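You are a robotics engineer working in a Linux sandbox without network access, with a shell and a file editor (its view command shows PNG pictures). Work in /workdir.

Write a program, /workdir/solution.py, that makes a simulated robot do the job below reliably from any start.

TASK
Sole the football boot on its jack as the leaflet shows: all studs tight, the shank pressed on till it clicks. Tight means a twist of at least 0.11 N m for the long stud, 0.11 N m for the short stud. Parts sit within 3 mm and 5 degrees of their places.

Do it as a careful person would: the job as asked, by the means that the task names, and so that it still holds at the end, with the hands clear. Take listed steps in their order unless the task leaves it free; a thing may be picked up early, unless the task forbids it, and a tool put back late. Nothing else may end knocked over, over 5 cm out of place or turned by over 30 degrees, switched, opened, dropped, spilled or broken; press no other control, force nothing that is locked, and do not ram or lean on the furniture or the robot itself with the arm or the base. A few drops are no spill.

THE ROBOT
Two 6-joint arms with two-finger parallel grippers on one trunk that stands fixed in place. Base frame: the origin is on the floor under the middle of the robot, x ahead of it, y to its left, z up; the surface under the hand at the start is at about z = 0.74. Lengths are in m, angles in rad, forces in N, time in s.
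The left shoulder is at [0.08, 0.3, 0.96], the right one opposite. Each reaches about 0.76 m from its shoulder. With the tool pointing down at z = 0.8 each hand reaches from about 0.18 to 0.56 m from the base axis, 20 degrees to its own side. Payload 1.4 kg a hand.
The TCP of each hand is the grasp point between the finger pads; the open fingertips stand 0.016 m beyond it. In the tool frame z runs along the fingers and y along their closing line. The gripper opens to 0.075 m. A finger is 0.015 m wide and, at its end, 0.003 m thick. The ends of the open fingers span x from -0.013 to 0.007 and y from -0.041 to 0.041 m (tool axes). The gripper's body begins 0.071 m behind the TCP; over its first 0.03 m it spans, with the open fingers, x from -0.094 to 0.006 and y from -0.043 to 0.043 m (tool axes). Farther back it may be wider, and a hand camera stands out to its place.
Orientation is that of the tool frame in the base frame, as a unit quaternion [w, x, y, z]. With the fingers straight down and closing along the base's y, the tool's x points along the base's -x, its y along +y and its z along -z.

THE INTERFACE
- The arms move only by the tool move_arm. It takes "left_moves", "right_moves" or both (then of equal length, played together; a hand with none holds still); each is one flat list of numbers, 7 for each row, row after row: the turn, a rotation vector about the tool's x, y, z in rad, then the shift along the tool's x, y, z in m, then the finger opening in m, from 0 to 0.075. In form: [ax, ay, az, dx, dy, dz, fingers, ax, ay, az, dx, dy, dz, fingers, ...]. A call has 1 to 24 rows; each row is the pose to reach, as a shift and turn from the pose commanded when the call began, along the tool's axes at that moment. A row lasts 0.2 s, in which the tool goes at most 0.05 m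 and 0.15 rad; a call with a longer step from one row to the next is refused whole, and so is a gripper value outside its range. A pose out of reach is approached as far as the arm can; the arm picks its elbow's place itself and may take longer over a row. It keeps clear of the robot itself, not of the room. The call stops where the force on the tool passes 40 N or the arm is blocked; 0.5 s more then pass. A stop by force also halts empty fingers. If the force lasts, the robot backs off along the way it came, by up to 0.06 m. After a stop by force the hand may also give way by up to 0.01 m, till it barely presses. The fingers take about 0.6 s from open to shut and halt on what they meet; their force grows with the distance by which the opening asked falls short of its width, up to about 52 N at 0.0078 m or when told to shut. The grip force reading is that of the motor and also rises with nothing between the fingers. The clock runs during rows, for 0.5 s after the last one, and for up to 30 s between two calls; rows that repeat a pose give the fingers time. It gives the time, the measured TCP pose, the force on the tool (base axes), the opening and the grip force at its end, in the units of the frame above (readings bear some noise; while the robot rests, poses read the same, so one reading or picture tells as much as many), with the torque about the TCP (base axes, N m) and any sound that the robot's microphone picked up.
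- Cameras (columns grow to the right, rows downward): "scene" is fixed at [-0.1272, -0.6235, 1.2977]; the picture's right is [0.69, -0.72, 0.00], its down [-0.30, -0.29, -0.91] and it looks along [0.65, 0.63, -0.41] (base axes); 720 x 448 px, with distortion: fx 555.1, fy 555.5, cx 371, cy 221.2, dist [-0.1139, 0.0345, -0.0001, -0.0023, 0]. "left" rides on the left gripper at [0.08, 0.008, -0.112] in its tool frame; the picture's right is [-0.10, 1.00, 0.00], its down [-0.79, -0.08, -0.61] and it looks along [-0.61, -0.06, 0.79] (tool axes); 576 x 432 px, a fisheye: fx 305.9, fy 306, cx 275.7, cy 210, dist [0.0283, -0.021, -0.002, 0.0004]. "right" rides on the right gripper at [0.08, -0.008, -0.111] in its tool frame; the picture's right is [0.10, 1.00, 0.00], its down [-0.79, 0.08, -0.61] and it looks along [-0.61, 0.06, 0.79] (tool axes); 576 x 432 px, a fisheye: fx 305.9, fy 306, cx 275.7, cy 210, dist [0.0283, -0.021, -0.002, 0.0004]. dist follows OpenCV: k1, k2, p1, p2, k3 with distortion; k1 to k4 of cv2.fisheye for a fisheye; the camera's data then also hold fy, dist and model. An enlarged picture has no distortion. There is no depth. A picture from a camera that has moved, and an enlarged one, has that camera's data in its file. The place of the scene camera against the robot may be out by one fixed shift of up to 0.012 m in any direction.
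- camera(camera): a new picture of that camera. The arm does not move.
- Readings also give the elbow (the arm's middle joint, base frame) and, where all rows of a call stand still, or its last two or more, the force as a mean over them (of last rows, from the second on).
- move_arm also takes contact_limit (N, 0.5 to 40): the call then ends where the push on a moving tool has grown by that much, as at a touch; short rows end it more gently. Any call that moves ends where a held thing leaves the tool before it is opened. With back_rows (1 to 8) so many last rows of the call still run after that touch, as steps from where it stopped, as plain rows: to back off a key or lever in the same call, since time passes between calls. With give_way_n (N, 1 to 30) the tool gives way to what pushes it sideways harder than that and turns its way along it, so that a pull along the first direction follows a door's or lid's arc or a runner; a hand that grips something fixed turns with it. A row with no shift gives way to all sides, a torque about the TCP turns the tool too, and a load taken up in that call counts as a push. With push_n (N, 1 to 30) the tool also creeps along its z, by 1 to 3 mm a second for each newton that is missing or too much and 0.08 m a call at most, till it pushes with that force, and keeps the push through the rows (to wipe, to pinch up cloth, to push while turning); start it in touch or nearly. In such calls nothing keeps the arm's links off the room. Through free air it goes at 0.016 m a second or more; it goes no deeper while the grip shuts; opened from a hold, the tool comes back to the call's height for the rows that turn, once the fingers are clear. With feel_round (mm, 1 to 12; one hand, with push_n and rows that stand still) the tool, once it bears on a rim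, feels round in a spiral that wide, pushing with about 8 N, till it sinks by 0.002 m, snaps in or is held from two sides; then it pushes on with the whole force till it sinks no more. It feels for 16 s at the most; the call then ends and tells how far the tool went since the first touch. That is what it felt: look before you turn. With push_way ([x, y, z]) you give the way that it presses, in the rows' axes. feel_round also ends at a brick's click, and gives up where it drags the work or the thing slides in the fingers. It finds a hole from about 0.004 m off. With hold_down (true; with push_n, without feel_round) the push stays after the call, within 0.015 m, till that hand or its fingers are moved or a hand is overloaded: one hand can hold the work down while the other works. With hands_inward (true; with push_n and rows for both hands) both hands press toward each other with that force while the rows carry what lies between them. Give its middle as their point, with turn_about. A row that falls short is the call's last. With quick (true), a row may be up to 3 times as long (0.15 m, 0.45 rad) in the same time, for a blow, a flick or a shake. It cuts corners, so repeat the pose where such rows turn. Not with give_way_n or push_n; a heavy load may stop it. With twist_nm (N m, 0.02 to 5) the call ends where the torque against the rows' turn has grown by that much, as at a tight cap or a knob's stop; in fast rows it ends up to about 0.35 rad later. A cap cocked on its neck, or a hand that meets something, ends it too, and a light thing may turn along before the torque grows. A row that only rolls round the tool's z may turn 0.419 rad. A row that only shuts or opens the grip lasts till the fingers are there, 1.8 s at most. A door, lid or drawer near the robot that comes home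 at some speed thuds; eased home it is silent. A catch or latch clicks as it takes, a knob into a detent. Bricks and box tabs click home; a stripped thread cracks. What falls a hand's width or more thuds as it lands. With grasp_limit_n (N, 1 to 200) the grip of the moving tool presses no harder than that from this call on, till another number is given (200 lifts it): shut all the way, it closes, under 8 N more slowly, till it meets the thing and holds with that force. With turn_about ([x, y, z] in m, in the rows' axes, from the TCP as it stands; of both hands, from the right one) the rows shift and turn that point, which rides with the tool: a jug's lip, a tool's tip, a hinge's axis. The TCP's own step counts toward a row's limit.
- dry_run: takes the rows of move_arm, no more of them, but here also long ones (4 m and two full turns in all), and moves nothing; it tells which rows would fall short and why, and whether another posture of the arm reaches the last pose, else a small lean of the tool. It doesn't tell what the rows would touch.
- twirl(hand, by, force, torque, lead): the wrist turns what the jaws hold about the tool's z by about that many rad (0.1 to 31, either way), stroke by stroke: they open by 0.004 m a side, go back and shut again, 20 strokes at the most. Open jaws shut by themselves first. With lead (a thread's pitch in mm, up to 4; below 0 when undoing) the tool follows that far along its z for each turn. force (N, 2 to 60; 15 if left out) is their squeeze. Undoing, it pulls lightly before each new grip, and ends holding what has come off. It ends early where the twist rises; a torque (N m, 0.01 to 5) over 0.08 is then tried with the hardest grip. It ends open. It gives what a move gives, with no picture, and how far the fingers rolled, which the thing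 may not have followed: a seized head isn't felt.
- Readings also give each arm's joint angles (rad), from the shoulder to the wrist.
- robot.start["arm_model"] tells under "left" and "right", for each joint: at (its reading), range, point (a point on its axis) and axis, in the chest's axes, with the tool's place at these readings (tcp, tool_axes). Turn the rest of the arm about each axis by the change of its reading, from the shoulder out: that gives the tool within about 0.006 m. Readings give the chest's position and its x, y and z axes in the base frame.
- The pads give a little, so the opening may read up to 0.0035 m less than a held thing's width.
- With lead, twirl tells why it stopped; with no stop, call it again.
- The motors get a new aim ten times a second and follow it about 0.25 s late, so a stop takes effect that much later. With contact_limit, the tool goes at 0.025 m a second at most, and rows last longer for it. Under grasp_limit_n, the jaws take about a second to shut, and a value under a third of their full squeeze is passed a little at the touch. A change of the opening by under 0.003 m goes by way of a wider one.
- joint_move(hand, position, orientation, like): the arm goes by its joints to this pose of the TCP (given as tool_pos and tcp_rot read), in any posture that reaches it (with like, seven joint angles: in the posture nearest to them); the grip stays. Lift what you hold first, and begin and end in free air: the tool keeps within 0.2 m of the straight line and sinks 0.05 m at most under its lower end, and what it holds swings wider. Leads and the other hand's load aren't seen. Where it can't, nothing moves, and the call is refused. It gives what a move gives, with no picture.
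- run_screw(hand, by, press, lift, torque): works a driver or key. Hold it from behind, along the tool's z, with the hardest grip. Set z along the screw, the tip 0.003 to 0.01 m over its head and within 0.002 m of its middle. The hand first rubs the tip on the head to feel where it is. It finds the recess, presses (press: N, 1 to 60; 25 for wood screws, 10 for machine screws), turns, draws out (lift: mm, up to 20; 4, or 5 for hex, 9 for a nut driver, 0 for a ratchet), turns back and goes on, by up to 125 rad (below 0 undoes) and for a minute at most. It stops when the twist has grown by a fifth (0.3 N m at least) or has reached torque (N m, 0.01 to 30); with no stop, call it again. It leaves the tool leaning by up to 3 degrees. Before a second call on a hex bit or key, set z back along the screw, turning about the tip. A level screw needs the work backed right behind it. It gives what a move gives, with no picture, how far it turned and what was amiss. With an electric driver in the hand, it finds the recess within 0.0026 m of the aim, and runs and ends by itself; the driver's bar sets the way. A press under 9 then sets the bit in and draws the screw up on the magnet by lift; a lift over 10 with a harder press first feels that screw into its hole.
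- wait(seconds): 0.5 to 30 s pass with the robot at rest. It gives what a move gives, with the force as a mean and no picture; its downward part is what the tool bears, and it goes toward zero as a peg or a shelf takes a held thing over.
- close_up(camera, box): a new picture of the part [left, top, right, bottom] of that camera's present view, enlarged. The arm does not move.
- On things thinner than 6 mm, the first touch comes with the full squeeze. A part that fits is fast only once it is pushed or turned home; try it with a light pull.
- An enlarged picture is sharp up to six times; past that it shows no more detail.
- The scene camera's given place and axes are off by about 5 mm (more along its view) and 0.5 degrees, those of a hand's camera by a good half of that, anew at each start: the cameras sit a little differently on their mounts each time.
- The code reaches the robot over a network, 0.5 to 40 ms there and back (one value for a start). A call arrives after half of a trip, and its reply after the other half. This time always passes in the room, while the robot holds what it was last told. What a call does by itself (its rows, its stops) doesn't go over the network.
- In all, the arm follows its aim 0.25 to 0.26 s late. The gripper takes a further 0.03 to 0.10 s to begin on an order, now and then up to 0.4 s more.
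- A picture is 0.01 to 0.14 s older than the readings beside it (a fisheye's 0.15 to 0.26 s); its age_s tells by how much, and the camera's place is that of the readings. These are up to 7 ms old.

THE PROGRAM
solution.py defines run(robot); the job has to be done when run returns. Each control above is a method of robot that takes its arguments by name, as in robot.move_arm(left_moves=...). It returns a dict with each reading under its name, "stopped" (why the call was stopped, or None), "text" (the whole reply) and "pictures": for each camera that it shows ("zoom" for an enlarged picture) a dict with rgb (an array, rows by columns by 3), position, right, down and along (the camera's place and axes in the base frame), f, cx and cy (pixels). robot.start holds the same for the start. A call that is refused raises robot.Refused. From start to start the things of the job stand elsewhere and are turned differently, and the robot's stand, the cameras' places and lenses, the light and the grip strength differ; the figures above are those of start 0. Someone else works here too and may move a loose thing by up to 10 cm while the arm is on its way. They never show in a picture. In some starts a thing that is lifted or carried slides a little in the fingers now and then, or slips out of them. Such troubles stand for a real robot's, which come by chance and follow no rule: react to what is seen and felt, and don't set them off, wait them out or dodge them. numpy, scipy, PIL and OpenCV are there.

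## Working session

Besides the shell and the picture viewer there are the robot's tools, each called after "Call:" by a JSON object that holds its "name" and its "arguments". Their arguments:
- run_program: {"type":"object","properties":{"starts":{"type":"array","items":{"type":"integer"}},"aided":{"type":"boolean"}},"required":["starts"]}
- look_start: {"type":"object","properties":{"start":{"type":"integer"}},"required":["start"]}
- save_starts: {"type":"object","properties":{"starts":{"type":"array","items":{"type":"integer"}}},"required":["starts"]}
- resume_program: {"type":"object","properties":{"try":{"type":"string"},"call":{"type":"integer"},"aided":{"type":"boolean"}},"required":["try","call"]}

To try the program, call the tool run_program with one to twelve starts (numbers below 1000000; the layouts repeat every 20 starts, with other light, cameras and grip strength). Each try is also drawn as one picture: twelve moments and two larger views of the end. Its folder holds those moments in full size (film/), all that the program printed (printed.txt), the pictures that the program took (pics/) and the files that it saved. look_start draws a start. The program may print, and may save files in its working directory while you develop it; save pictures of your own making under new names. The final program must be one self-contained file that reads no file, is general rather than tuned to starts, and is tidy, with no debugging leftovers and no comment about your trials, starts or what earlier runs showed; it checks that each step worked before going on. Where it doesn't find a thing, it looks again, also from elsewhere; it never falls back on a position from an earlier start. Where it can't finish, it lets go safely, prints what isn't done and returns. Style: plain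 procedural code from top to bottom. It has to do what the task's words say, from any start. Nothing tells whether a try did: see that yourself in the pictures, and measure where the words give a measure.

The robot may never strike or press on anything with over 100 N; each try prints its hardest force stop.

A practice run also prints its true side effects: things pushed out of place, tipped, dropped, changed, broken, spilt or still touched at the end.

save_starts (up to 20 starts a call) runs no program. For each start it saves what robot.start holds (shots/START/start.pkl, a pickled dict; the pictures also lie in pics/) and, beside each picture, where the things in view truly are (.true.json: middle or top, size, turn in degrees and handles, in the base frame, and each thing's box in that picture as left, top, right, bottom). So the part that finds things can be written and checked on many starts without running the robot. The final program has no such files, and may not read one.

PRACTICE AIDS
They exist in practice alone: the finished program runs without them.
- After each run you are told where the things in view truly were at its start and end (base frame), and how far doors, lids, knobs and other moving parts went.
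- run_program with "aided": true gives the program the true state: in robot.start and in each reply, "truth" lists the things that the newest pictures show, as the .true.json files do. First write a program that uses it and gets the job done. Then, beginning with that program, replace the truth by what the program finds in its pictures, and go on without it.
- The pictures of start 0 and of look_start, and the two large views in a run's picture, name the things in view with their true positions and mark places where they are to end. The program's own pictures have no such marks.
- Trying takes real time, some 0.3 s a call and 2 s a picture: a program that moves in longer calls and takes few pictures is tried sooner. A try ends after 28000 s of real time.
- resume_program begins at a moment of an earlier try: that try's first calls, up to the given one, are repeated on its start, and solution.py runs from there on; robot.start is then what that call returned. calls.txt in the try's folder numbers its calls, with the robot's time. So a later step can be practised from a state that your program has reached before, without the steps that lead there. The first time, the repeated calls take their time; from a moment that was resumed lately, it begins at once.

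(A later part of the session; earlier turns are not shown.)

```bash
cd /workdir && cat src/a_core.py src/j_stud.py
```

```text
import re
from itertools import product

import numpy as np
import cv2
from scipy import ndimage as ndi
from scipy.interpolate import CubicSpline
from scipy.spatial.transform import Rotation

HANDS = ("left", "right")
OTHER = {"left": "right", "right": "left"}
SIDE = {"left": 1, "right": -1}
JOINTS = [0, 1, 3, 4, 5, 6]          # the third entry of the readings is no joint
OPEN = 0.075
S = {}                               # robot, newest readings, commands, calibration


class Failed(Exception):
    """A step that could not be done."""


class Slipped(Failed):
    """A carried thing has left the fingers."""


# ---------------------------------------------------------------- poses

def rot(v):
    return cv2.Rodrigues(np.asarray(v, float))[0]


def rotvec(R):
    return Rotation.from_matrix(R).as_rotvec()


def frame(R=np.eye(3), t=(0, 0, 0)):
    T = np.eye(4)
    T[:3, :3], T[:3, 3] = R, t
    return T


def shift(x=0.0, y=0.0, z=0.0):
    return frame(t=(x, y, z))


def spin(degrees):
    return frame(rot([0, 0, np.radians(degrees)]))


def inv(T):
    return frame(T[:3, :3].T, -T[:3, :3].T @ T[:3, 3])


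def apply(T, X):
    return np.asarray(X, float) @ T[:3, :3].T + T[:3, 3]


def unit(v):
    return v / np.maximum(np.linalg.norm(v, axis=-1, keepdims=True), 1e-12)


def heading(T):
    return np.degrees(np.arctan2(T[1, 0], T[0, 0]))


def gap(A, B):
    """Shift and turn that lead from pose A to pose B, in the outer axes."""
    return np.r_[B[:3, 3] - A[:3, 3], rotvec(B[:3, :3] @ A[:3, :3].T)]


def nudge(T, d):
    return frame(rot(d[3:]) @ T[:3, :3], T[:3, 3] + d[:3])


def upright(W, X):
    """Frame at the point X of a thing, with the thing's up and the base's heading."""
    return W @ shift(*X) @ spin(-heading(W))


def leaning(yaw, lean):
    """Tool axes with the fingers down, leaning forward (degrees) towards the heading yaw."""
    return spin(yaw) @ frame(rot([0, -np.radians(lean), 0]) @ np.diag([-1.0, 1.0, -1.0]))


def tool_at(point, yaw, lean):
    return shift(*point) @ leaning(yaw, lean)


CORNER = np.array([0.006, 0, 0.0157])     # the lowest point of the leaning fingers, in the tool's axes
CAMERA = np.array([0.08, 0, -0.1115])


def corner_at(point, yaw, lean):
    return tool_at(point, yaw, lean) @ shift(*-CORNER)


def viewing(point, yaw, elevation, distance):
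    """Tool pose whose camera sees the point from this side and height, clear of the fingers."""
    away = spin(yaw)[:3, :3] @ rot([0, np.radians(elevation), 0]) @ [-distance, 0, 0]
    return tool_at(np.asarray(point) + away, yaw, 70 - elevation) @ shift(*-CAMERA)


# ---------------------------------------------------------------- arm model

def forward(hand, q):
    """Tool pose and Jacobian at these six joint angles."""
    m = S["arm"][hand]
    R, t, axes, points = np.eye(3), np.zeros(3), [], []
    for angle, i in zip(q, JOINTS):
        a, p = np.array(m["axis"][i]), np.array(m["point"][i])
        axes.append(R @ a)
        points.append(R @ p + t)
        turn = rot(a * (angle - m["at"][i]))
        t, R = t + R @ (p - turn @ p), R @ turn
    tcp = R @ m["tcp"] + t
    C = S["chest"][:3, :3]
    J = np.c_[np.cross(axes, tcp - np.array(points)) @ C.T, np.array(axes) @ C.T].T
    return S["chest"] @ frame(R @ np.array(m["tool_axes"]).T, tcp), J


def solve(hand, T, q=None):
    """Joint angles for a pose, and the least room left to a joint's end (below 0: out of reach)."""
    m = S["arm"][hand]
    low, high = np.array(m["range"])[JOINTS].T
    low[2] = 0.35                    # keeps the elbow bent
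    if q is None:
        q = np.array(m["at"])[JOINTS]
        x, y, _ = apply(inv(S["chest"]), T[:3, 3]) - m["point"][0]
        q[0] = np.arctan2(y, x) * m["axis"][0][2]
    weight = np.array([1, 1, 1, 0.3, 0.3, 0.3])
    for _ in range(30):
        here, J = forward(hand, q)
        e, J = gap(here, T) * weight, J * weight[:, None]
        if np.linalg.norm(e) < 1e-4:
            return q, np.minimum(q - low, high - q).min()
        step = J.T @ np.linalg.solve(J @ J.T + 1e-4 * np.eye(6), e)
        q = np.clip(q + step * min(1, 0.4 / np.abs(step).max()), low, high)
    return q, -np.linalg.norm(e)


def room(hand, T):
    return solve(hand, T)[1]


def bearing(hand, point):
    """Heading in degrees from the hand's shoulder to a point."""
    x, y, _ = point - apply(S["chest"], S["arm"][hand]["point"][0])
    return np.degrees(np.arctan2(y, x))


# ---------------------------------------------------------------- readings and moves

def tool(hand):
    w, x, y, z = S["read"][hand + "_tcp_rot"]
    return frame(Rotation.from_quat([x, y, z, w]).as_matrix(), S["read"][hand + "_tool_pos"])


def joints(hand):
    return np.array(S["read"][hand + "_joint angles"])[JOINTS]


def width(hand):
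    return S["read"][hand + "_gripper_width"]


def begin(robot):
    start = robot.start
    S.update(robot=robot, read=start, arm=start["arm_model"], lens=start["pictures"], eye={}, boot={}, empty=list(range(6)))
    S["chest"] = frame(np.array(start["chest axes"]).T, start["chest position"])
    S["aim"] = {hand: tool(hand) for hand in HANDS}
    S["opening"] = {hand: min(width(hand), OPEN) for hand in HANDS}


def play(hand, poses, opening=None, **options):
    """Sends a row for each pose, with one finger opening or one for each. False if the robot ended the move early."""
    openings = np.broadcast_to(S["opening"][hand] if opening is None else opening, len(poses))
    for first in range(0, len(poses), 24):
        base, rows = inv(S["aim"][hand]), []
        for T, opening in zip(poses[first:first + 24], openings[first:]):
            D = base @ T
            rows += [*rotvec(D[:3, :3]), *D[:3, 3], opening]
        S["read"] = S["robot"].move_arm(**{hand + "_moves": [float(v) for v in rows]}, **options)
        carrying = opening == 0 == S["opening"][hand]
        S["aim"][hand], S["opening"][hand] = T, opening
        trace(hand, options)  # DEV
        short = re.search(r"\(row (\d+):.*?short by ([\d.]+) m and ([\d.]+) rad", S["read"]["text"])
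        if "commanded pose is now the measured one" in S["read"]["text"]:
            S["aim"][hand] = tool(hand)
        elif short:                  # the call has ended at that row, as near to it as the arm reaches
            T = poses[first + int(short[1]) - 1]
            d = gap(T, tool(hand))
            S["aim"][hand] = nudge(T, np.r_[unit(d[:3]) * float(short[2]), unit(d[3:]) * float(short[3])])
        if carrying and width(hand) < 0.004:
            raise Slipped(f"a part has slipped out of the {hand} hand")
        if short or S["read"]["stopped"]:
            return False
    return True


def line(A, B, step=0.035, turn=0.13):
    """Poses from A (left out) to B on a straight way."""
    d = gap(A, B)
    n = int(max(1, np.ceil(np.linalg.norm(d[:3]) / step), np.ceil(np.linalg.norm(d[3:]) / turn)))
    return [nudge(A, d * k / n) for k in range(1, n + 1)]


def go(hand, T, opening=None, step=0.035, rest=1, **options):
    return play(hand, line(S["aim"][hand], T, step) + [T] * rest, opening, **options)


def lift(hand, height, step=0.01, rest=0):
    return go(hand, shift(z=height) @ S["aim"][hand], step=step, rest=rest)


def touch_down(hand, depth):
    """Goes slowly down until the tool is held up, by this much at most, and eases off."""
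    lags = []
    for step in range(int(np.ceil(depth / 0.009))):
        if not lift(hand, -0.009, 0.003):
            return
        lags.append(gap(S["aim"][hand], tool(hand))[2])
        if step > 0 and lags[-1] - lags[-2] > 0.005:
            lift(hand, lags[-1] - min(lags[-3:]), 0.004)
            return


def held_fast(hand):
    """Whether what the hand grips withstands a light pull. If not, the hand ends raised."""
    before, aim = tool(hand), S["aim"][hand]
    lift(hand, 0.035, rest=2)
    print("  pull", np.round(gap(before, tool(hand)) * 1000, 1))  # DEV
    if gap(before, tool(hand))[2] > 0.007:
        return False
    go(hand, aim, step=0.01)
    return True


def fingers(hand, opening):
    play(hand, [S["aim"][hand]] * 2, opening)


def pause(seconds=0.5):
    S["read"] = S["robot"].wait(seconds=seconds)


SLACK = np.array([0.024, 0.024, 0.026, 0.026, 0.028, 0.028])     # rad: what takes up a joint's friction and play
RUN_UP = 0.016


def run_up(hand, T):
    """The step back from above T after which every joint turns as it does on the way down."""
    J = forward(hand, solve(hand, T, joints(hand))[0])[1]
    up = np.linalg.solve(J, [0, 0, RUN_UP, 0, 0, 0])
    back = J @ (np.sign(up) * np.maximum(np.abs(up), SLACK) - up)
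    back[2] = max(back[2], 0)
    return back


def come_down(hand, T, back):
    """Comes to the command T from above, by way of the step back, so that the joints' friction always acts alike."""
    way = [nudge(shift(z=RUN_UP * part) @ T, back * part ** 2) for part in (1, 0.8, 0.6, 0.4, 0.2, 0.07, 0, 0, 0, 0)]
    risen = S["aim"][hand].copy()
    risen[2, 3] = max(risen[2, 3], T[2, 3] + 0.7 * RUN_UP)
    first = line(S["aim"][hand], risen) if risen[2, 3] > S["aim"][hand][2, 3] else []
    return play(hand, first + line(risen, way[0]) + way[1:])


def corrected(hand, T):
    """The command that brings the reading to T, if the arm trails it as it does now."""
    return nudge(T, gap(tool(hand), S["aim"][hand]))


def steer(hand, target, within, above=0.0, tries=7):
    """Looks and corrects until the tool stands at target(), the pose that a new picture calls for.

    within is the miss that may remain, level and upright. The tool keeps this far above the pose
    until it is in line. Returns its step back, or None if it fails.
    """
    back = None
    for attempt in range(tries + 1):
        T = target()
        if T is None:
            return None
        miss = gap(tool(hand), T)
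        print("   miss", np.round(miss * 1000, 1))  # DEV
        error = max(np.linalg.norm(miss[:2]) / within[0], abs(miss[2]) / within[1], np.linalg.norm(miss[3:]) / 0.03)
        if back is None:
            back = run_up(hand, T)
        elif error < (1 if attempt < tries - 2 else 1.5):
            return back
        elif np.linalg.norm(miss[:2]) < 0.004:
            above = 0
        if attempt > 1 and np.linalg.norm(miss[:3]) < 0.004:
            T = nudge(tool(hand), 0.65 * miss)
        if attempt < tries and not come_down(hand, corrected(hand, shift(z=above) @ T), back):
            return None
        if np.linalg.norm(gap(tool(hand), S["aim"][hand])[:3]) > 0.03:       # something holds the hand up
            go(hand, tool(hand), step=0.01)
            return None
    return None


# ---------------------------------------------------------------- steps 3 and 4: the studs

STUD_WIDTHS = (0.015, 0.0185)
WIDE, LOOSE, GENTLE, FIRM, HARD = 0.038, 0.032, 0.014, 0.0105, 0.006     # finger openings asked for
THREAD = 1950                # degrees from the socket's mouth to the seat
SPARE = 3                    # the socket that both hands reach


def see_sole(hand):
    """Renews the plate's pose on the boot, as this hand's readings have it."""
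    aim = S["aim"][hand]
    for attempt in range(4):
        picture = look(hand)
        W, share = track(picture, S["boot"][hand], sole_outline, rough=plate_rim)
        if share < 0.75: print("  sole share", hand, share)  # DEV
        if share < 0.62:
            W = find_plate(picture, S["boot"][hand][2, 3])
        if W is not None:
            S["boot"][hand] = W
            if attempt:
                go(hand, aim, step=0.01, rest=3)
            return
        lift(hand, 0.012 * attempt, rest=3)
    raise Failed(f"the {hand} camera does not find the boot")


def socket(hand, k):
    return upright(S["boot"][hand], SOCKETS[k])


def see_socket(hand, k):
    see_sole(hand)
    return socket(hand, k)


def facing_socket(hand, k):
    return bearing(hand, socket(hand, k)[:3, 3])


def stud_grip(yaw, lean=40):
    return corner_at((-0.0007, 0, 0.0028), yaw, lean)


def survey_holder(hand):
    """Finds the holder and renews the list of the studs on it."""
    def find(picture):
        H = find_holder(picture, TABLE + HOLDER_THICK)
        studs = None if H is None else studs_on(picture, H)
        return None if studs is None else (H, studs)

    found = search(hand, find, S["holder"][:3, 3])
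    if found is None:
        raise Failed("the stud holder is not found")
    S["holder"], S["stock"] = found
    print(" stock", S["stock"])  # DEV


def best_stud(hand, colour):
    """Place on the holder, heading and lean for the easiest grip on a stud of this colour, or None if none is in reach."""
    best = (0, None)
    for i, lean, turn in product(S["stock"], (40, 45), (0, -15, 15, -30, 30)):
        if S["stock"][i] == colour:
            X = apply(S["holder"], PLACES[i])
            yaw = bearing(hand, X) + turn
            score = min(ease_at(hand, shift(*X) @ stud_grip(yaw, lean)), 0.7) * (1 - abs(turn) / 300) * (1 if lean == 40 else 0.5)
            best = max(best, (score, (i, yaw, lean)), key=lambda b: b[0])
    return best[1]


def take_stud(hand, colour):
    """Picks a stud from the holder. Returns its pose in the tool's axes, or None if none is in this hand's reach."""
    for attempt in range(4):
        survey_holder(hand)
        choice = best_stud(hand, colour)
        if choice is None:
            return None
        i, yaw, lean = choice
        grip = inv(S["holder"]) @ upright(S["holder"], PLACES[i]) @ stud_grip(yaw, lean)
        G = take(hand, S["holder"], lambda H: follow(hand, H, holder_outline), grip, WIDE, STUD_WIDTHS, (0.002, 0.0015))
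        if G is not None:
            del S["stock"][i]
            return centred(G @ shift(*PLACES[i]))
    raise Failed(f"a {colour} stud cannot be gripped")


def centred(G):
    """A held stud's frame, midway between the fingers and headed like the hand."""
    ahead = unit(np.cross([0, 1.0, 0], G[:3, 2]))
    R = np.c_[ahead, np.cross(G[:3, 2], ahead), G[:3, 2]]
    return frame(R, G[:3, 3] * [1, 0, 1])


def close_look(hand, k):
    """Enlarged picture of a socket, with its camera's pose in the frame of the socket's bore."""
    picture = zoom(hand, socket(hand, k)[:3, 3] + 0.004 * UP, 0.04)
    W, share = track(picture, S["boot"][hand], sole_outline, 8, NEAR)
    if share > 0.6:
        S["boot"][hand] = W
    else:
        print("  close share", hand, share)  # DEV
        see_sole(hand)
    return seen_from(socket(hand, k) @ S["bore"], picture)


def see_bore(hand, k):
    """Measures how the bore lies in the plate's hole, and returns the picture."""
    S["bore"] = np.eye(4)
    picture = close_look(hand, k)
    bore, share, _ = fit([picture], np.eye(4), bore_outline, (4, 3, 2, 1.5), (0.001, 0.001, 1e-5, 1e-5, 1e-5, 1e-5))
    print("  bore", hand, fmt(bore), round(share, 2))  # DEV
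    if share > 0.6:
        S["bore"] = bore
    return seen_from(S["bore"], picture)


def in_mouth(place):
    return place is not None and np.linalg.norm(place[:2]) < 0.0013 and place[2] < 0.0018


def set_in(hand, k, G, yaw):
    """Presses the held stud's spigot into a socket while the other hand's camera watches from the side.

    Returns the stud's pose in the hand, and the socket's frame as the hand's commands have it.
    """
    watcher = OTHER[hand]
    travel(hand, socket(hand, k) @ shift(z=0.035) @ spin(yaw) @ inv(G))
    views = [viewing(socket(watcher, k)[:3, 3], 75 if watcher == "right" else -50, 18, d) for d in (0.28, 0.3, 0.32, 0.35)]
    travel(watcher, max(views, key=lambda T: min(room(watcher, T), 0.35)), OPEN)
    see_sole(watcher)
    for attempt in range(5):
        back = steer(hand, lambda: see_socket(hand, k) @ shift(z=SPIGOT + 0.006) @ spin(yaw) @ inv(G), (0.002, 0.002))
        if back is None:
            continue
        tip = apply(see_bore(hand, k)["tool"] @ G, -SPIGOT * UP)
        come_down(hand, shift(*socket(hand, k)[:3, :3] @ -tip) @ S["aim"][hand], back)
        centre = S["aim"][hand] @ G @ spin(-yaw) @ shift(z=-SPIGOT)
        lift(hand, -0.012, 0.0025, rest=2)
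        pictures = [close_look(hand, k), close_look(watcher, k)]
        X, place = pictures[0]["tool"] @ G, spigot_place(pictures)
        print("  stud", ypr(X), "place", None if place is None else np.round(place * 1000, 1), width(hand))  # DEV
        sunk = k == SPARE and X[2, 3] < 0.002 and (place is None or place[2] < 0)
        if place is not None and not sunk:
            X[:3, 3] = place + 0.0047 * UP
            G = centred(inv(pictures[0]["tool"]) @ X)
        if sunk or in_mouth(place):
            park(watcher)
            return G, centre
        lift(hand, 0.025, rest=2)
    raise Failed("a stud does not go into its socket")


def swing(A, B, start, stop, grip, step, height=0.0):
    """Tool poses that turn about a stud from one heading to another, while its frame drifts from A to B."""
    parts = np.linspace(0, 1, int(np.ceil(abs(stop - start) / step)) + 1)[1:]
    return [nudge(A, gap(A, B) * f) @ shift(z=height * min(1, 3 * f, 4 * (1 - f))) @ spin(start + (stop - start) * f) @ grip
            for f in parts]


def swing_range(hand, k):
    """Highest and lowest heading at which the hand can turn a stud in this socket."""
    middle = facing_socket(hand, k)
    reached = [half for half in range(28, 56, 3)
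               if min(room(hand, socket(hand, k) @ stud_grip(middle + side * half)) for side in (-1, 1)) > 0.35]
    half = max(reached, default=25)
    return middle + half, middle - half


def start_stud(hand, k, G, low):
    """Sets the held stud in and gives it its first turn. Returns the socket's frame as the hand's commands have it."""
    yaw = facing_socket(hand, k) + 25
    for attempt in range(3):
        G, centre = set_in(hand, k, G, yaw)
        checkpoint(f"in{k}")  # DEV
        pressed = S["aim"][hand] @ G @ spin(-yaw)
        turn = swing(pressed, pressed, yaw, low, inv(G), 7)
        play(hand, turn + turn[-1:])
        see_sole(hand)
        picture = close_look(hand, k)
        print("  turned", fmt(picture["tool"] @ G))  # DEV
        if np.linalg.norm((picture["tool"] @ G)[:2, 3]) < 0.0022 or in_mouth(spigot_place([picture])) or held_fast(hand):
            lift(hand, 0.006, 0.003)
            fingers(hand, WIDE)
            return centre
    raise Failed("a stud does not take its thread")


def screw_home(hand, k, centre, high, low):
    """Turns a started stud stroke by stroke, from the high heading to the low, until the fingers slip on it."""
    ends = {high: centre, low: centre}

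    def way(start, stop, step, height=0.0):
        return [ends[start] @ stud_grip(start)] + swing(ends[start], ends[stop], start, stop, stud_grip(0), step, height)

    def line_up(start, stop):
        """Swings the open fingers to one end, and corrects that end by a picture."""
        poses = way(start, stop, 18, 0.004)
        play(hand, [S["aim"][hand]] + line(S["aim"][hand], poses[0]) + poses[1:] + poses[-1:] * 3, WIDE, quick=True)
        miss = gap(tool(hand), see_socket(hand, k) @ stud_grip(stop))
        print("   end", round(stop), np.round(miss * 1000, 1))  # DEV
        ends[stop] = nudge(ends[stop], 0.8 * miss)
        return np.linalg.norm(miss[:3]) < 0.0035

    line_up(low, high)
    line_up(high, low)
    twists, slips, turned = [], [], 0
    lined_up = resisting = tight = False
    for stroke in range(int(2 * THREAD / (high - low))):
        if lined_up:
            way_back = [S["aim"][hand]] + way(low, high, 22, 0.004)[1:] + [ends[high] @ stud_grip(high)]
        elif line_up(low, high):
            way_back = []
        else:
            line_up(high, low)
            continue
        turn, squeeze, short = way(high, low, 12), GENTLE if len(twists) < 3 else FIRM, resisting and len(twists) > 5
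        if short:                    # fingers that slip round a tight stud for long climb off it
            turn, squeeze = turn[:1] + turn[:3], HARD if max(twists) < 0.35 else FIRM
        resisting = not play(hand, way_back + turn, [LOOSE] * len(way_back) + [squeeze] * len(turn), quick=True)
        resisting = resisting or not 0.0135 < width(hand) < STUD_WIDTHS[1]
        if not resisting:
            twists.append(S["read"][hand + "_ft_torque"][2])
            turned += 24 if short else high - low
            resisting = len(twists) > 5 and twists[-1] > np.median(twists) + 0.12
            slips += [twists[-1] - np.median(twists)] * int(resisting)
        lined_up = not resisting and not short and len(twists) % 6 > 0
        tight = len(slips) > 1 and sum(slips) > 0.45
        if tight:
            break
    print(" twists", twists, "turned", round(turned), "range", round(high), round(low), "strokes", stroke + 1, S["read"][hand + "_finger_force"])  # DEV
    fingers(hand, LOOSE)
    lift(hand, 0.045, 0.015)
    if not tight:
        raise Failed("a stud does not get tight")
    if turned < 0.8 * THREAD:
        raise Failed("a stud jams before it is home")


def relay_stud(colour):
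    """The right hand stands a stud in the spare socket, and the left hand picks it up from there."""
    park("left")
    G = take_stud("right", colour)
    if G is None:
        raise Failed(f"no {colour} stud is in reach")
    set_in("right", SPARE, G, facing_socket("right", SPARE))
    lift("right", 0.004, 0.004)
    fingers("right", WIDE)
    park("right", rise=0.05)
    grip = stud_grip(facing_socket("left", SPARE))
    for attempt in range(3):
        G = take("left", socket("left", SPARE), lambda K: see_socket("left", SPARE), grip, WIDE, STUD_WIDTHS, (0.002, 0.0015))
        if G is not None:
            return centred(G @ S["bore"])
    raise Failed(f"a {colour} stud cannot be handed on")


def fit_stud(hand, k, colour):
    park(OTHER[hand])
    G = take_stud(hand, colour) if hand == "right" or best_stud(hand, colour) else None
    if G is None and hand == "left":
        G = relay_stud(colour)
    if G is None:
        raise Failed(f"no {colour} stud is in reach")
    high, low = swing_range(hand, k)
    centre = start_stud(hand, k, G, low)
    S["empty"].remove(k)
    screw_home(hand, k, centre, high, low)
    checkpoint(f"home{k}")  # DEV
```

```bash
cd /workdir && cat src/b_cam.py src/c_boot.py src/d_plate.py
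```

```text
# ---------------------------------------------------------------- cameras

def project(lens, X):
    """Pixels of points given in the camera's axes."""
    X = np.asarray(X, float)
    if lens.get("model") == "fisheye":
        r = np.maximum(np.linalg.norm(X[..., :2], axis=-1, keepdims=True), 1e-12)
        a, k = np.arctan2(r, X[..., 2:]), lens["dist"]
        x = X[..., :2] / r * a * np.polyval([k[3], k[2], k[1], k[0], 1], a * a)
    else:
        x = X[..., :2] / np.maximum(X[..., 2:], 1e-6)
    return x * [lens["f"], lens.get("fy", lens["f"])] + [lens["cx"], lens["cy"]] - 0.5


def rays(lens, uv):
    """Unit rays in the camera's axes through these pixels."""
    x = (np.asarray(uv, float) + 0.5 - [lens["cx"], lens["cy"]]) / [lens["f"], lens.get("fy", lens["f"])]
    if lens.get("model") != "fisheye":
        return unit(np.concatenate([x, np.ones_like(x[..., :1])], -1))
    r, k = np.linalg.norm(x, axis=-1, keepdims=True), lens["dist"]
    a = r
    for _ in range(8):
        a = r / np.polyval([k[3], k[2], k[1], k[0], 1], a * a)
    return np.concatenate([unit(x) * np.sin(a), np.cos(a)], -1)


def stated_pose(picture):
    U, _, V = np.linalg.svd(np.array([picture["right"], picture["down"], picture["along"]]).T)
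    return frame(U @ V, picture["position"])


LIGHT, YELLOW, WARM, RED = range(4)


def colour_layers(rgb):
    """The layers that edges are sought in."""
    r, g, b = cv2.split(rgb.astype(np.float32))
    layers = [0.3 * r + 0.59 * g + 0.11 * b, np.maximum(np.minimum(r, g) - b, 0), 150 * (r - b) / (r + 12), r - np.maximum(g, b)]
    return [cv2.GaussianBlur(layer, (0, 0), 0.7) for layer in layers]


def develop(picture, hand):
    """Adds the poses of the tool and its camera, the finger opening and the colour layers."""
    picture = dict(picture, tool=tool(hand), T=tool(hand) @ S["eye"][hand], width=width(hand), layers=colour_layers(picture["rgb"]))
    keep(dict(picture, camera=hand))  # DEV
    return picture


def look(hand):
    return develop(S["robot"].camera(camera=hand)["pictures"][hand], hand)


def zoom(hand, point, radius):
    """Enlarged picture of the hand's camera round a point."""
    lens = S["lens"][hand]
    X = apply(inv(tool(hand) @ S["eye"][hand]), point)
    half = np.clip(lens["f"] * radius / np.linalg.norm(X), 40, 150)
    u, v = np.clip(project(lens, X), half, np.array(lens["rgb"].shape[1::-1]) - half)
    box = [int(round(a)) for a in (u - half, v - half, u + half, v + half)]
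    return develop(S["robot"].close_up(camera=hand, box=box)["pictures"]["zoom"], hand)


def pixels(picture, X):
    return project(picture, apply(inv(picture["T"]), X))


def sample(layer, uv):
    return ndi.map_coordinates(layer, [uv[..., 1], uv[..., 0]], order=1, mode="nearest")


def on_level(picture, uv, z):
    """Points at height z that are seen at these pixels."""
    d, eye = rays(picture, uv) @ picture["T"][:3, :3].T, picture["T"][:3, 3]
    return eye + d * ((z - eye[2]) / np.minimum(d[..., 2:], -1e-3))


# ---------------------------------------------------------------- fitting outlines to pictures
# An outline is an array with one row for each edge point: place (3), tangent (3), outward
# direction (3), colour layer, and the sign of that layer's outward change (0: either).

def outline(X, tangent, outward, layer, sign):
    n = len(X)
    return np.c_[X, unit(np.broadcast_to(tangent, (n, 3))), np.broadcast_to(outward, (n, 3)),
                 np.full(n, layer), np.full(n, sign)]


def segment(a, b, n, outward, layer, sign):
    a, b = np.array(a, float), np.array(b, float)
    return outline(np.linspace(a, b, n), b - a, np.array(outward, float), layer, sign)


def arc(centre, radius, towards, span, layer, sign, n=9):
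    """The part of a level circle that lies within span degrees of a direction."""
    a = np.arctan2(towards[1], towards[0]) + np.radians(np.linspace(-span, span, n))
    u = np.c_[np.cos(a), np.sin(a), 0 * a]
    return outline(centre + radius * u, np.cross([0, 0, 1], u), u, layer, sign)


def silhouette(centre, profile, eye, layer, sign, n=24):
    """Outline of an upright, convex turned body; the profile lists (radius, height)."""
    profile = np.asarray(profile)
    view = unit(centre + np.array([0, 0, profile[:, 1].mean()]) - eye)
    across = unit(np.cross(view, [0, 0, 1]))
    a = (np.arange(n)[:, None] + 0.5) * 2 * np.pi / n
    out = np.cos(a) * across + np.sin(a) * np.cross(view, across)
    k = (np.linalg.norm(out[:, :2], axis=1)[:, None] * profile[:, 0] + out[:, 2:] * profile[:, 1]).argmax(1)
    X = centre + np.c_[unit(out[:, :2]) * profile[k, :1], profile[k, 1]]
    return outline(X, np.cross(view, out), out, layer, sign)


def moved(T, O):
    return np.c_[apply(T, O[:, :3]), O[:, 3:6] @ T[:3, :3].T, O[:, 6:9] @ T[:3, :3].T, O[:, 9:]]


def drawn(picture, O):
    """Pixels and outward pixel normals of an outline given in the base frame."""
    at = pixels(picture, O[:, :3])
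    t = unit(pixels(picture, O[:, :3] + 1e-4 * O[:, 3:6]) - at)
    n = np.c_[t[:, 1], -t[:, 0]]
    side = (n * (pixels(picture, O[:, :3] + 1e-4 * O[:, 6:9]) - at)).sum(1)
    return at, n * np.where(side < 0, -1, 1)[:, None]


def find_edges(picture, O, reach, hidden=None):
    """For each point: whether it is in view, whether an edge lies within reach pixels, that edge, its normal."""
    at, n = drawn(picture, O)
    offsets = np.arange(-reach - 1, reach + 1.01, 0.5)
    uv = at[:, None] + n[:, None] * offsets[:, None]
    rows, columns = picture["rgb"].shape[:2]
    in_view = ((uv > 1) & (uv < [columns - 2, rows - 2])).all((1, 2))
    in_view &= apply(inv(picture["T"]), O[:, :3])[:, 2] > 0.01
    if hidden is not None:
        in_view &= sample(hidden, at) == 0
    profile = np.zeros(uv.shape[:2])
    for layer in set(O[:, 9]):
        profile[O[:, 9] == layer] = sample(picture["layers"][int(layer)], uv[O[:, 9] == layer])
    slope = profile[:, 2:] - profile[:, :-2]
    slope = np.where(O[:, 10:] == 0, np.abs(slope), slope * O[:, 10:])
    peak = (slope[:, 1:-1] >= slope[:, 2:]) & (slope[:, 1:-1] > slope[:, :-2])
    score = peak * slope[:, 1:-1] * np.exp(-0.5 * (offsets[2:-2] / reach) ** 2)
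    i, j = np.arange(len(O)), score.argmax(1)
    a, b, c = slope[i, j], slope[i, j + 1], slope[i, j + 2]
    d = offsets[j + 2] + 0.25 * np.clip((a - c) / np.minimum(a - 2 * b + c, -1e-6), -2, 2)
    return in_view, in_view & (score.max(1) > 2), at + n * d[:, None], n


def adjust(found, W, start, slack, tolerance):
    """Least-squares pose from (picture, points, pixels, normals); tolerance is in fisheye pixels."""
    prior = np.diag(1 / np.array(slack) ** 2)
    for _ in range(4):
        rows, misses = [], []
        for picture, X, edge, n in found:
            scale = np.sqrt(picture["f"] / 300)
            at = pixels(picture, apply(W, X))
            g = np.stack([((pixels(picture, apply(W, X + e)) - at) * n).sum(1) * 1e5 for e in np.eye(3) * 1e-5], 1)
            rows.append(np.c_[g, np.cross(X, g)] / scale)
            misses.append(((edge - at) * n).sum(1) / scale)
        A, miss = np.vstack(rows), np.concatenate(misses)
        weighted = A.T / (1 + (miss / tolerance) ** 2)
        H = weighted @ A + prior
        W = W @ nudge(np.eye(4), np.linalg.solve(H, weighted @ miss - prior @ gap(np.eye(4), inv(start) @ W)))
    return W, miss, np.linalg.inv(H)


FREE = (0.02, 0.02, 0.02, 0.1, 0.1, 0.1)
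LEVEL = (0.02, 0.02, 0.02, 0.05, 0.05, 0.1)
NEAR = (0.004, 0.004, 0.004, 0.015, 0.015, 0.015)


def fit(pictures, W, model, reaches=(6, 4, 3, 2, 2), slack=FREE, hide=None):
    """Moves the pose W until the outline model(eye) lies on the pictures' edges.

    slack is how far W may be off, along and about its own axes. Returns the pose, the share of
    the visible points that found their edge, and the pose's covariance in its own axes.
    """
    start = W
    hidden = [hide(p) if hide else None for p in pictures]
    for reach in reaches:
        found, seen = [], 0
        for picture, mask in zip(pictures, hidden):
            O = model(apply(inv(W), picture["T"][:3, 3]))
            in_view, ok, edge, n = find_edges(picture, moved(W, O), np.ceil(reach * np.sqrt(picture["f"] / 300)), mask)
            found.append((picture, O[ok, :3], edge[ok], n[ok]))
            seen += in_view.sum()
        W, miss, spread = adjust(found, W, start, slack, 0.25 * reach)
    return W, (np.abs(miss) < 1).sum() / max(seen, 12), spread


def contrast(picture, O, steps, side, hide=None):
    """How well an outline lies on edges after each of these pixel steps; side is half an edge's breadth."""
    at, n = drawn(picture, O)
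    seen = ((at > 0) & (at < picture["rgb"].shape[1::-1])).all(1)
    if hide:
        seen &= sample(hide(picture), at) == 0
    score = np.zeros(len(steps))
    for layer in set(O[seen, 9]):
        k = seen & (O[:, 9] == layer)
        image, uv = picture["layers"][int(layer)], at[k] + steps[:, None]
        rise = sample(image, uv + side * n[k]) - sample(image, uv - side * n[k])
        score += np.tanh(np.where(O[k, 10] == 0, np.abs(rise), rise * O[k, 10]) / 25).sum(1)
    return score


def slide(picture, W, model, span, hide=None):
    """Shifts W across the line of sight, by up to span fisheye pixels, to where its outline has most contrast."""
    O = moved(W, model(apply(inv(W), picture["T"][:3, 3])))
    grid = np.linspace(-span, span, 25) * picture["f"] / 300
    steps = np.stack(np.meshgrid(grid, grid), -1).reshape(-1, 2)
    step = steps[contrast(picture, O, steps, max(1.5, grid[1] - grid[0]), hide).argmax()]
    middle = O[:, :3].mean(0)
    away = np.linalg.norm(middle - picture["T"][:3, 3])
    return shift(*apply(picture["T"], rays(picture, pixels(picture, middle) + step) * away) - middle) @ W


def seen_from(W, picture):
    """The picture with its camera's pose given in the frame W."""
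    return dict(picture, T=inv(W) @ picture["T"], tool=inv(W) @ picture["tool"])


def fit_points(picture, W, X, uv, slack=FREE):
    """Moves the pose W until its points X are seen at the pixels uv."""
    found = [(picture, X, uv, np.tile(n, (len(X), 1))) for n in np.eye(2)]
    return adjust(found, W, W, slack, 20)[0]


def match_pattern(points, pattern, within):
    """Pairs (pattern index, point index) of the best match of a flat pattern among points."""
    p, m = points[:, 0] + 1j * points[:, 1], pattern[:, 0] + 1j * pattern[:, 1]
    (i, j), (a, b) = np.nonzero(~np.eye(len(p), dtype=bool)), np.triu_indices(len(m), 1)
    factor = (p[j] - p[i])[:, None] / (m[b] - m[a])
    pair, side = np.nonzero(np.abs(np.abs(factor) - 1) < 0.15)
    if not len(pair):
        return np.zeros((2, 0), int)
    placed = p[i[pair], None] + factor[pair, side, None] * (m - m[a[side], None])
    distance = np.abs(placed[:, :, None] - p)
    best = distance[np.minimum(distance.min(2), within).sum(1).argmin()]
    near = np.nonzero(best.min(1) < within)[0]
    return np.array([near, best.argmin(1)[near]])


# ---------------------------------------------------------------- the fingers in their own camera

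def finger_outline(opening):
    one = np.vstack([segment((0.006, 0.0027, 0.0135), (0.006, 0.00545, -0.002), 10, (0, 1, 0), LIGHT, 1),
                     segment((0.00535, 0.0014, 0.0155), (0.00535, 0.0026, 0.0155), 5, (1, 0, 0), LIGHT, 1),
                     segment((0.004, 0.0003, 0.016), (-0.002, 0.0003, 0.016), 5, (0, -1, 0), LIGHT, 1),
                     segment((-0.005, -0.00055, 0.012), (-0.022, -0.00065, -0.01), 10, (0, -1, 0), LIGHT, 1)])
    one[:, 1] += opening / 2
    return np.vstack([one, one * [1, -1, 1, 1, -1, 1, 1, -1, 1, 1, 1]])


def see_fingers(picture):
    """Shift of the open fingers against their stated place in the camera, and how well they were seen."""
    O = finger_outline(picture["width"])
    steps = np.stack(np.meshgrid(np.arange(-20, 21), np.arange(-20, 21)), -1).reshape(-1, 1, 2)
    light = np.log(picture["layers"][LIGHT] + 10)
    away = apply(picture["tool"], [0, 0, 0.016]) - picture["T"][:3, 3]
    guesses = []
    for depth in np.linspace(-0.015, 0.015, 11):
        W = shift(*unit(away) * depth) @ picture["tool"]
        at, n = drawn(picture, moved(W, O))
        rise = sample(light, at + steps + 1.5 * n) - sample(light, at + steps - 1.5 * n)
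        score = np.clip(rise, -0.25, 0.25).sum(1)
        across = picture["T"][:3, :2] @ steps[score.argmax(), 0] * np.linalg.norm(away) / picture["f"]
        guesses.append((score.max(), shift(*across) @ W))
    guess = max(guesses, key=lambda g: g[0])[1]
    W, share, _ = fit([picture], guess, lambda eye: O, (4, 3, 2, 2), (0.01, 0.01, 0.01, 1e-5, 1e-5, 1e-5))
    return (inv(picture["tool"]) @ W)[:3, 3], share


def paint(mask, picture, X, margin):
    """Marks the convex hull of some points in a mask."""
    uv = cv2.convexHull(np.clip(pixels(picture, X), -4000, 4000).round().astype(np.int32))
    cv2.fillConvexPoly(mask, uv, 1)
    cv2.polylines(mask, [uv], True, 1, int(2 * margin * np.sqrt(picture["f"] / 300)))


FINGER = [[(0.006, 0, 0.016), (0.006, 0.003, 0.016), (-0.003, 0, 0.016), (0.006, 0.0065, -0.006),
           (0.006, -0.0005, -0.006), (-0.02, -0.0005, -0.006)],
          [(0.006, 0.0065, -0.006), (0.006, 0, -0.006), (-0.02, -0.0005, -0.006), (0.006, 0.016, -0.04),
           (0.006, 0, -0.04), (-0.046, 0, -0.04), (0.006, 0.021, -0.062), (-0.062, 0, -0.062)]]


def hand_mask(picture):
    """Pixels that the camera's own hand covers."""
    mask = np.zeros(picture["rgb"].shape[:2], np.uint8)
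    for side, part in product((-1, 1), FINGER):
        X = (np.array(part) + [0, picture["width"] / 2, 0]) * [1, side, 1]
        paint(mask, picture, apply(picture["tool"], X), 3)
    body = [(x, y, z) for x, z in ((-0.09, -0.058), (0.0, -0.062), (0.012, -0.085), (0.0, -0.13))
            for y in np.linspace(-0.055, 0.055, 5)]
    paint(mask, picture, apply(picture["tool"], body), 3)
    return mask


def track(picture, W, model, span=24, slack=FREE, hide=hand_mask, rough=None):
    """Pose of a thing that is expected near W, and the share of its outline that was found.

    rough is the part of the outline that shows from afar and is not mistaken for its neighbour; it is fitted first.
    """
    rough = rough or model
    slid, fits = slide(picture, W, rough, span, hide), []
    for start, reaches in ((slid, (9, 6, 4, 3, 2)), (slid, (24, 16, 10, 6, 4, 3, 2)), (W, (36, 24, 16, 10, 6, 4, 3, 2))):
        X, rough_share, _ = fit([picture], start, rough, reaches, slack, hide)
        X, share, _ = fit([picture], X, model, (3, 2, 2), slack, hide)
        fits.append((X, (share + rough_share) / 2))
        if fits[-1][1] > 0.88:
            break
    return max(fits, key=lambda f: f[1])


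def plan_view(picture, level, centre, half, step):
    """The picture as seen from above on a level square: colours, which of them are known, and their places."""
    grid = np.arange(-half, half, step)
    X = np.dstack([*np.meshgrid(centre[0] + grid, centre[1] + grid), np.full((len(grid),) * 2, level)])
    u, v = cv2.split(pixels(picture, X).astype(np.float32))
    clear = (hand_mask(picture) == 0) & (picture["rgb"].max(2) > 3)
    known = cv2.remap(clear.astype(np.uint8), u, v, cv2.INTER_NEAREST) > 0
    known &= apply(inv(picture["T"]), X)[..., 2] > 0.02
    return cv2.remap(picture["rgb"], u, v, cv2.INTER_LINEAR), known, X


def find_shape(picture, coloured, polygon, level, step, centre=None, half=0.4):
    """Level pose at which a flat shape best covers its colour, and a score of up to 1."""
    if centre is None:
        centre = apply(picture["T"], [0, 0, 0.15])
    rgb, known, X = plan_view(picture, level, centre, half, step)
    evidence = (np.where(coloured(rgb), 1, -1) * known).astype(np.float32)
    n = int(np.linalg.norm(polygon, axis=1).max() / step) + 5
    best = (-1, np.eye(4))
    for yaw in range(0, 360, 4):
        inside = np.zeros((2 * n + 1, 2 * n + 1), np.float32)
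        cv2.fillPoly(inside, [np.round(16 * (apply(spin(yaw), polygon)[:, :2] / step + n)).astype(np.int32)], 1, shift=4)
        border = cv2.dilate(inside, cv2.getStructuringElement(cv2.MORPH_ELLIPSE, (9, 9))) - inside
        scores = cv2.filter2D(evidence, -1, inside / inside.sum() - border / border.sum(), borderType=cv2.BORDER_CONSTANT)
        _, score, _, (column, row) = cv2.minMaxLoc(scores)
        if score / 2 > best[0]:
            best = (score / 2, shift(*X[row, column]) @ spin(yaw))
    return best[1], best[0]


def locate(picture, coloured, polygon, model, level, step, least=0.6):
    """Pose of a flat thing that lies anywhere near this height, or None."""
    best = (least, None)
    for z in (0, -0.014, 0.014):
        W, score = find_shape(picture, coloured, polygon, level + z, step)
        if score > 0.3:
            W, share, spread = fit([picture], W, model, (14, 10, 7, 5, 3, 2, 2), LEVEL, hand_mask)
            if VERB[0] or z == 0: print(" locate", model.__name__, ypr(W), round(score, 2), round(share, 2), np.sqrt(np.diag(spread)[:3].max()))  # DEV
            if share > best[0] and np.diag(spread)[:3].max() < 0.004 ** 2:
                best = (share, W)
        if best[0] > 0.93:
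            break
    return best[1]


def calibrate(hand):
    """Finds where the hand's camera truly sits against the open fingers; they need a plain ground behind them."""
    best, start = (0, np.zeros(3)), S["aim"][hand]
    S["eye"][hand] = inv(tool(hand)) @ stated_pose(S["robot"].camera(camera=hand)["pictures"][hand])
    for x, y in ((0, 0), (-0.05, 0.06), (-0.08, -0.05), (-0.1, 0.13), (0, 0.13)):
        if x or y:
            go(hand, shift(x, y * SIDE[hand], 0.03) @ start, OPEN, rest=3)
        offset, share = see_fingers(look(hand))
        print("fingers", hand, np.round(offset * 1000, 1), share)  # DEV
        best = max(best, (share, offset), key=lambda b: b[0])
        if share > 0.86:
            break
    if best[0] < 0.7:
        raise Failed(f"the {hand} camera does not see its fingers")
    S["eye"][hand] = shift(*-best[1]) @ S["eye"][hand]


# ---------------------------------------------------------------- the boot and its plate
# Both share one frame: x from heel to toe, z up, the origin amid the plate's upper face.

SOCKETS = np.array([[-97.9, 23.35, 0], [-97.9, -16.4, 0], [33.75, 30.05, 0], [33.75, -24.9, 0],
                    [89.55, 21.0, 0], [89.55, -26.8, 0]]) * 1e-3
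SOCKET_PROFILE = np.array([[5.7, -5.7], [5.7, -1.9], [5.3, -0.9], [4.3, -0.5]]) * 1e-3
UP = np.array([0, 0, 1.0])


def socket_outline(eye):
    return np.vstack([part for c in SOCKETS for part in
                      (silhouette(c, SOCKET_PROFILE, eye, YELLOW, -1), arc(c - 0.0006 * UP, 0.00275, eye - c, 170, LIGHT, 1, 18))])


def placed(X, Y):
    """Level pose that brings the points X near the points Y."""
    turn = np.angle(np.vdot((X - X.mean(0)) @ [1, 1j, 0], (Y - Y.mean(0)) @ [1, 1j, 0]), deg=True)
    return shift(*Y.mean(0)) @ spin(turn) @ shift(*-X.mean(0))


def find_sockets(picture, level):
    """Pose of the bare boot from its brass sockets, or None."""
    brass = picture["layers"][YELLOW] > np.maximum(12, 0.24 * picture["rgb"][..., 0])
    _, _, stats, centres = cv2.connectedComponentsWithStats(brass.astype(np.uint8))
    size = 0.0114 * picture["f"] / np.linalg.norm(on_level(picture, centres, level) - picture["T"][:3, 3], axis=1)
    extent = stats[:, 2:4].max(1) / size
    centres = centres[(extent > 0.5) & (extent < 1.8) & (stats[:, 4] > 0.12 * size ** 2) & (size > 6)][:30]
    for z in level + np.array([0, -0.012, 0.012, -0.024, 0.024]):
        points = on_level(picture, centres, z)
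        which, blob = match_pattern(points, SOCKETS, 0.009)
        if len(which) >= 5:
            W = fit_points(picture, placed(SOCKETS[which], points[blob]), SOCKETS[which] - 0.0025 * UP, centres[blob])
            W, share, _ = fit([picture], W, socket_outline, (3, 2, 2), hide=hand_mask)
            if share > 0.4:
                return W
    return None


PLATE_EDGE = np.array([
    (-139.6, 2.8), (-135.8, -11.0), (-125.7, -20.8), (-112.8, -25.6), (-99.4, -27.7), (-86.0, -28.0),
    (-72.5, -26.8), (-59.3, -24.5), (-46.2, -21.6), (-33.0, -19.5), (-20.0, -20.0), (-7.4, -23.5),
    (4.5, -28.9), (16.4, -35.0), (29.1, -40.1), (42.6, -42.6), (56.1, -43.8), (69.4, -45.0),
    (83.1, -44.4), (96.5, -42.5), (109.7, -39.8), (122.6, -35.0), (133.3, -26.8), (138.9, -15.6),
    (139.0, -4.4), (135.1, 6.2), (128.3, 15.8), (118.9, 23.6), (107.8, 30.1), (96.0, 35.4),
    (83.7, 40.0), (71.4, 43.4), (58.6, 45.0), (45.1, 46.2), (32.2, 46.8), (19.2, 45.4),
    (6.2, 42.7), (-7.0, 39.9), (-20.4, 37.9), (-33.8, 36.1), (-47.3, 35.2), (-60.8, 35.1),
    (-74.2, 35.2), (-87.5, 35.3), (-100.7, 34.6), (-113.9, 32.3), (-126.6, 27.2), (-136.3, 16.9)]) * 1e-3
STRIPES = np.array([(54.67, -36.8, 38.6), (61.65, -37.5, 38.0), (68.63, -38.1, 37.3),
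                    (111.48, -32.3, 21.0), (118.45, -29.7, 16.3)]) * 1e-3       # x, and y of both ends
PEGS = np.array([[-51.0, 8.75, 0], [-9.0, 8.75, 0]]) * 1e-3


def ring(corners, n):
    """Points and outward directions along a smooth closed curve through these corners."""
    k = np.arange(len(corners) + 1)
    curve = CubicSpline(k, np.c_[corners, 0 * k[1:]][k % len(corners)], bc_type="periodic")
    at = np.arange(n) * len(corners) / n
    return curve(at), unit(np.cross(curve(at, 1), UP))


def slab(X, out, thickness, rounding, eye, layer, sign):
    """Outline of a flat thing: its upper edge, or the lower one where the side faces the eye."""
    tangent = np.cross(UP, out)
    normal = unit(np.cross(tangent, eye - X))
    normal *= np.sign((normal * out).sum(1))[:, None]
    depth = np.where(((eye - X) * out).sum(1) > 0, thickness - rounding, rounding)
    return outline(X - np.outer(depth, UP) + rounding * (normal - out), tangent, normal, layer, sign)


def unhidden(O, eye, studs):
    """The part of an outline that is not behind the studs that stand at these places."""
    for c in studs:
        X, sight = O[:, :3] - c, eye - O[:, :3]
        part = -(X * sight)[:, :2].sum(1) / (sight[:, :2] ** 2).sum(1)
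        nearest = X + part[:, None] * sight
        O = O[(part < 0.03) | (np.linalg.norm(nearest[:, :2], axis=1) > 0.0105) | (nearest[:, 2] > 0.021)]
    return O


PLATE_RING = ring(PLATE_EDGE, 160)
STRIPE_EDGES = np.vstack([part for x, low, high in STRIPES for s, end in ((-1, low), (1, high)) for part in (
    segment((x + s * 0.00118, low + 0.002, 1e-4), (x + s * 0.00118, high - 0.002, 1e-4), 10, (s, 0, 0), LIGHT, 1),
    segment((x - 0.0003, end, 1e-4), (x + 0.0003, end, 1e-4), 2, (0, s, 0), LIGHT, 1))])


def plate_rim(eye):
    return unhidden(slab(*PLATE_RING, 0.0058, 0.001, eye, YELLOW, -1), eye, np.delete(SOCKETS, S["empty"], 0))


def plate_outline(eye):
    holes = [arc(c - 0.0003 * UP, 0.0067, eye - c, 75, YELLOW, 1) for c in SOCKETS[S["empty"]]]
    return np.vstack([plate_rim(eye), unhidden(np.vstack([STRIPE_EDGES] + holes), eye, np.delete(SOCKETS, S["empty"], 0))])


def sole_outline(eye):
    """The plate on the boot, where the far sides of its holes show as well."""
    holes = [arc(c - 0.0005 * UP, 0.00666, c - eye, 85, LIGHT, 1) for c in SOCKETS[S["empty"]]]
    return np.vstack([plate_outline(eye)] + holes)


def bore_outline(eye):
    """A socket that looks through the plate, about its own middle."""
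    return np.vstack([arc(-0.00063 * UP, 0.00277, eye, 100, LIGHT, 1, 16), arc(-0.0008 * UP, 0.0053, -eye, 80, RED, -1, 16)])


def is_yellow(rgb):
    r, g, b = np.moveaxis(rgb.astype(float), -1, 0)
    return (np.minimum(r, g) - b > 0.4 * r + 4) & (g > 0.72 * r)


def find_plate(picture, level):
    """Pose of the plate near this height, or None."""
    return locate(picture, is_yellow, PLATE_RING[0], plate_outline, level, 0.004)
```

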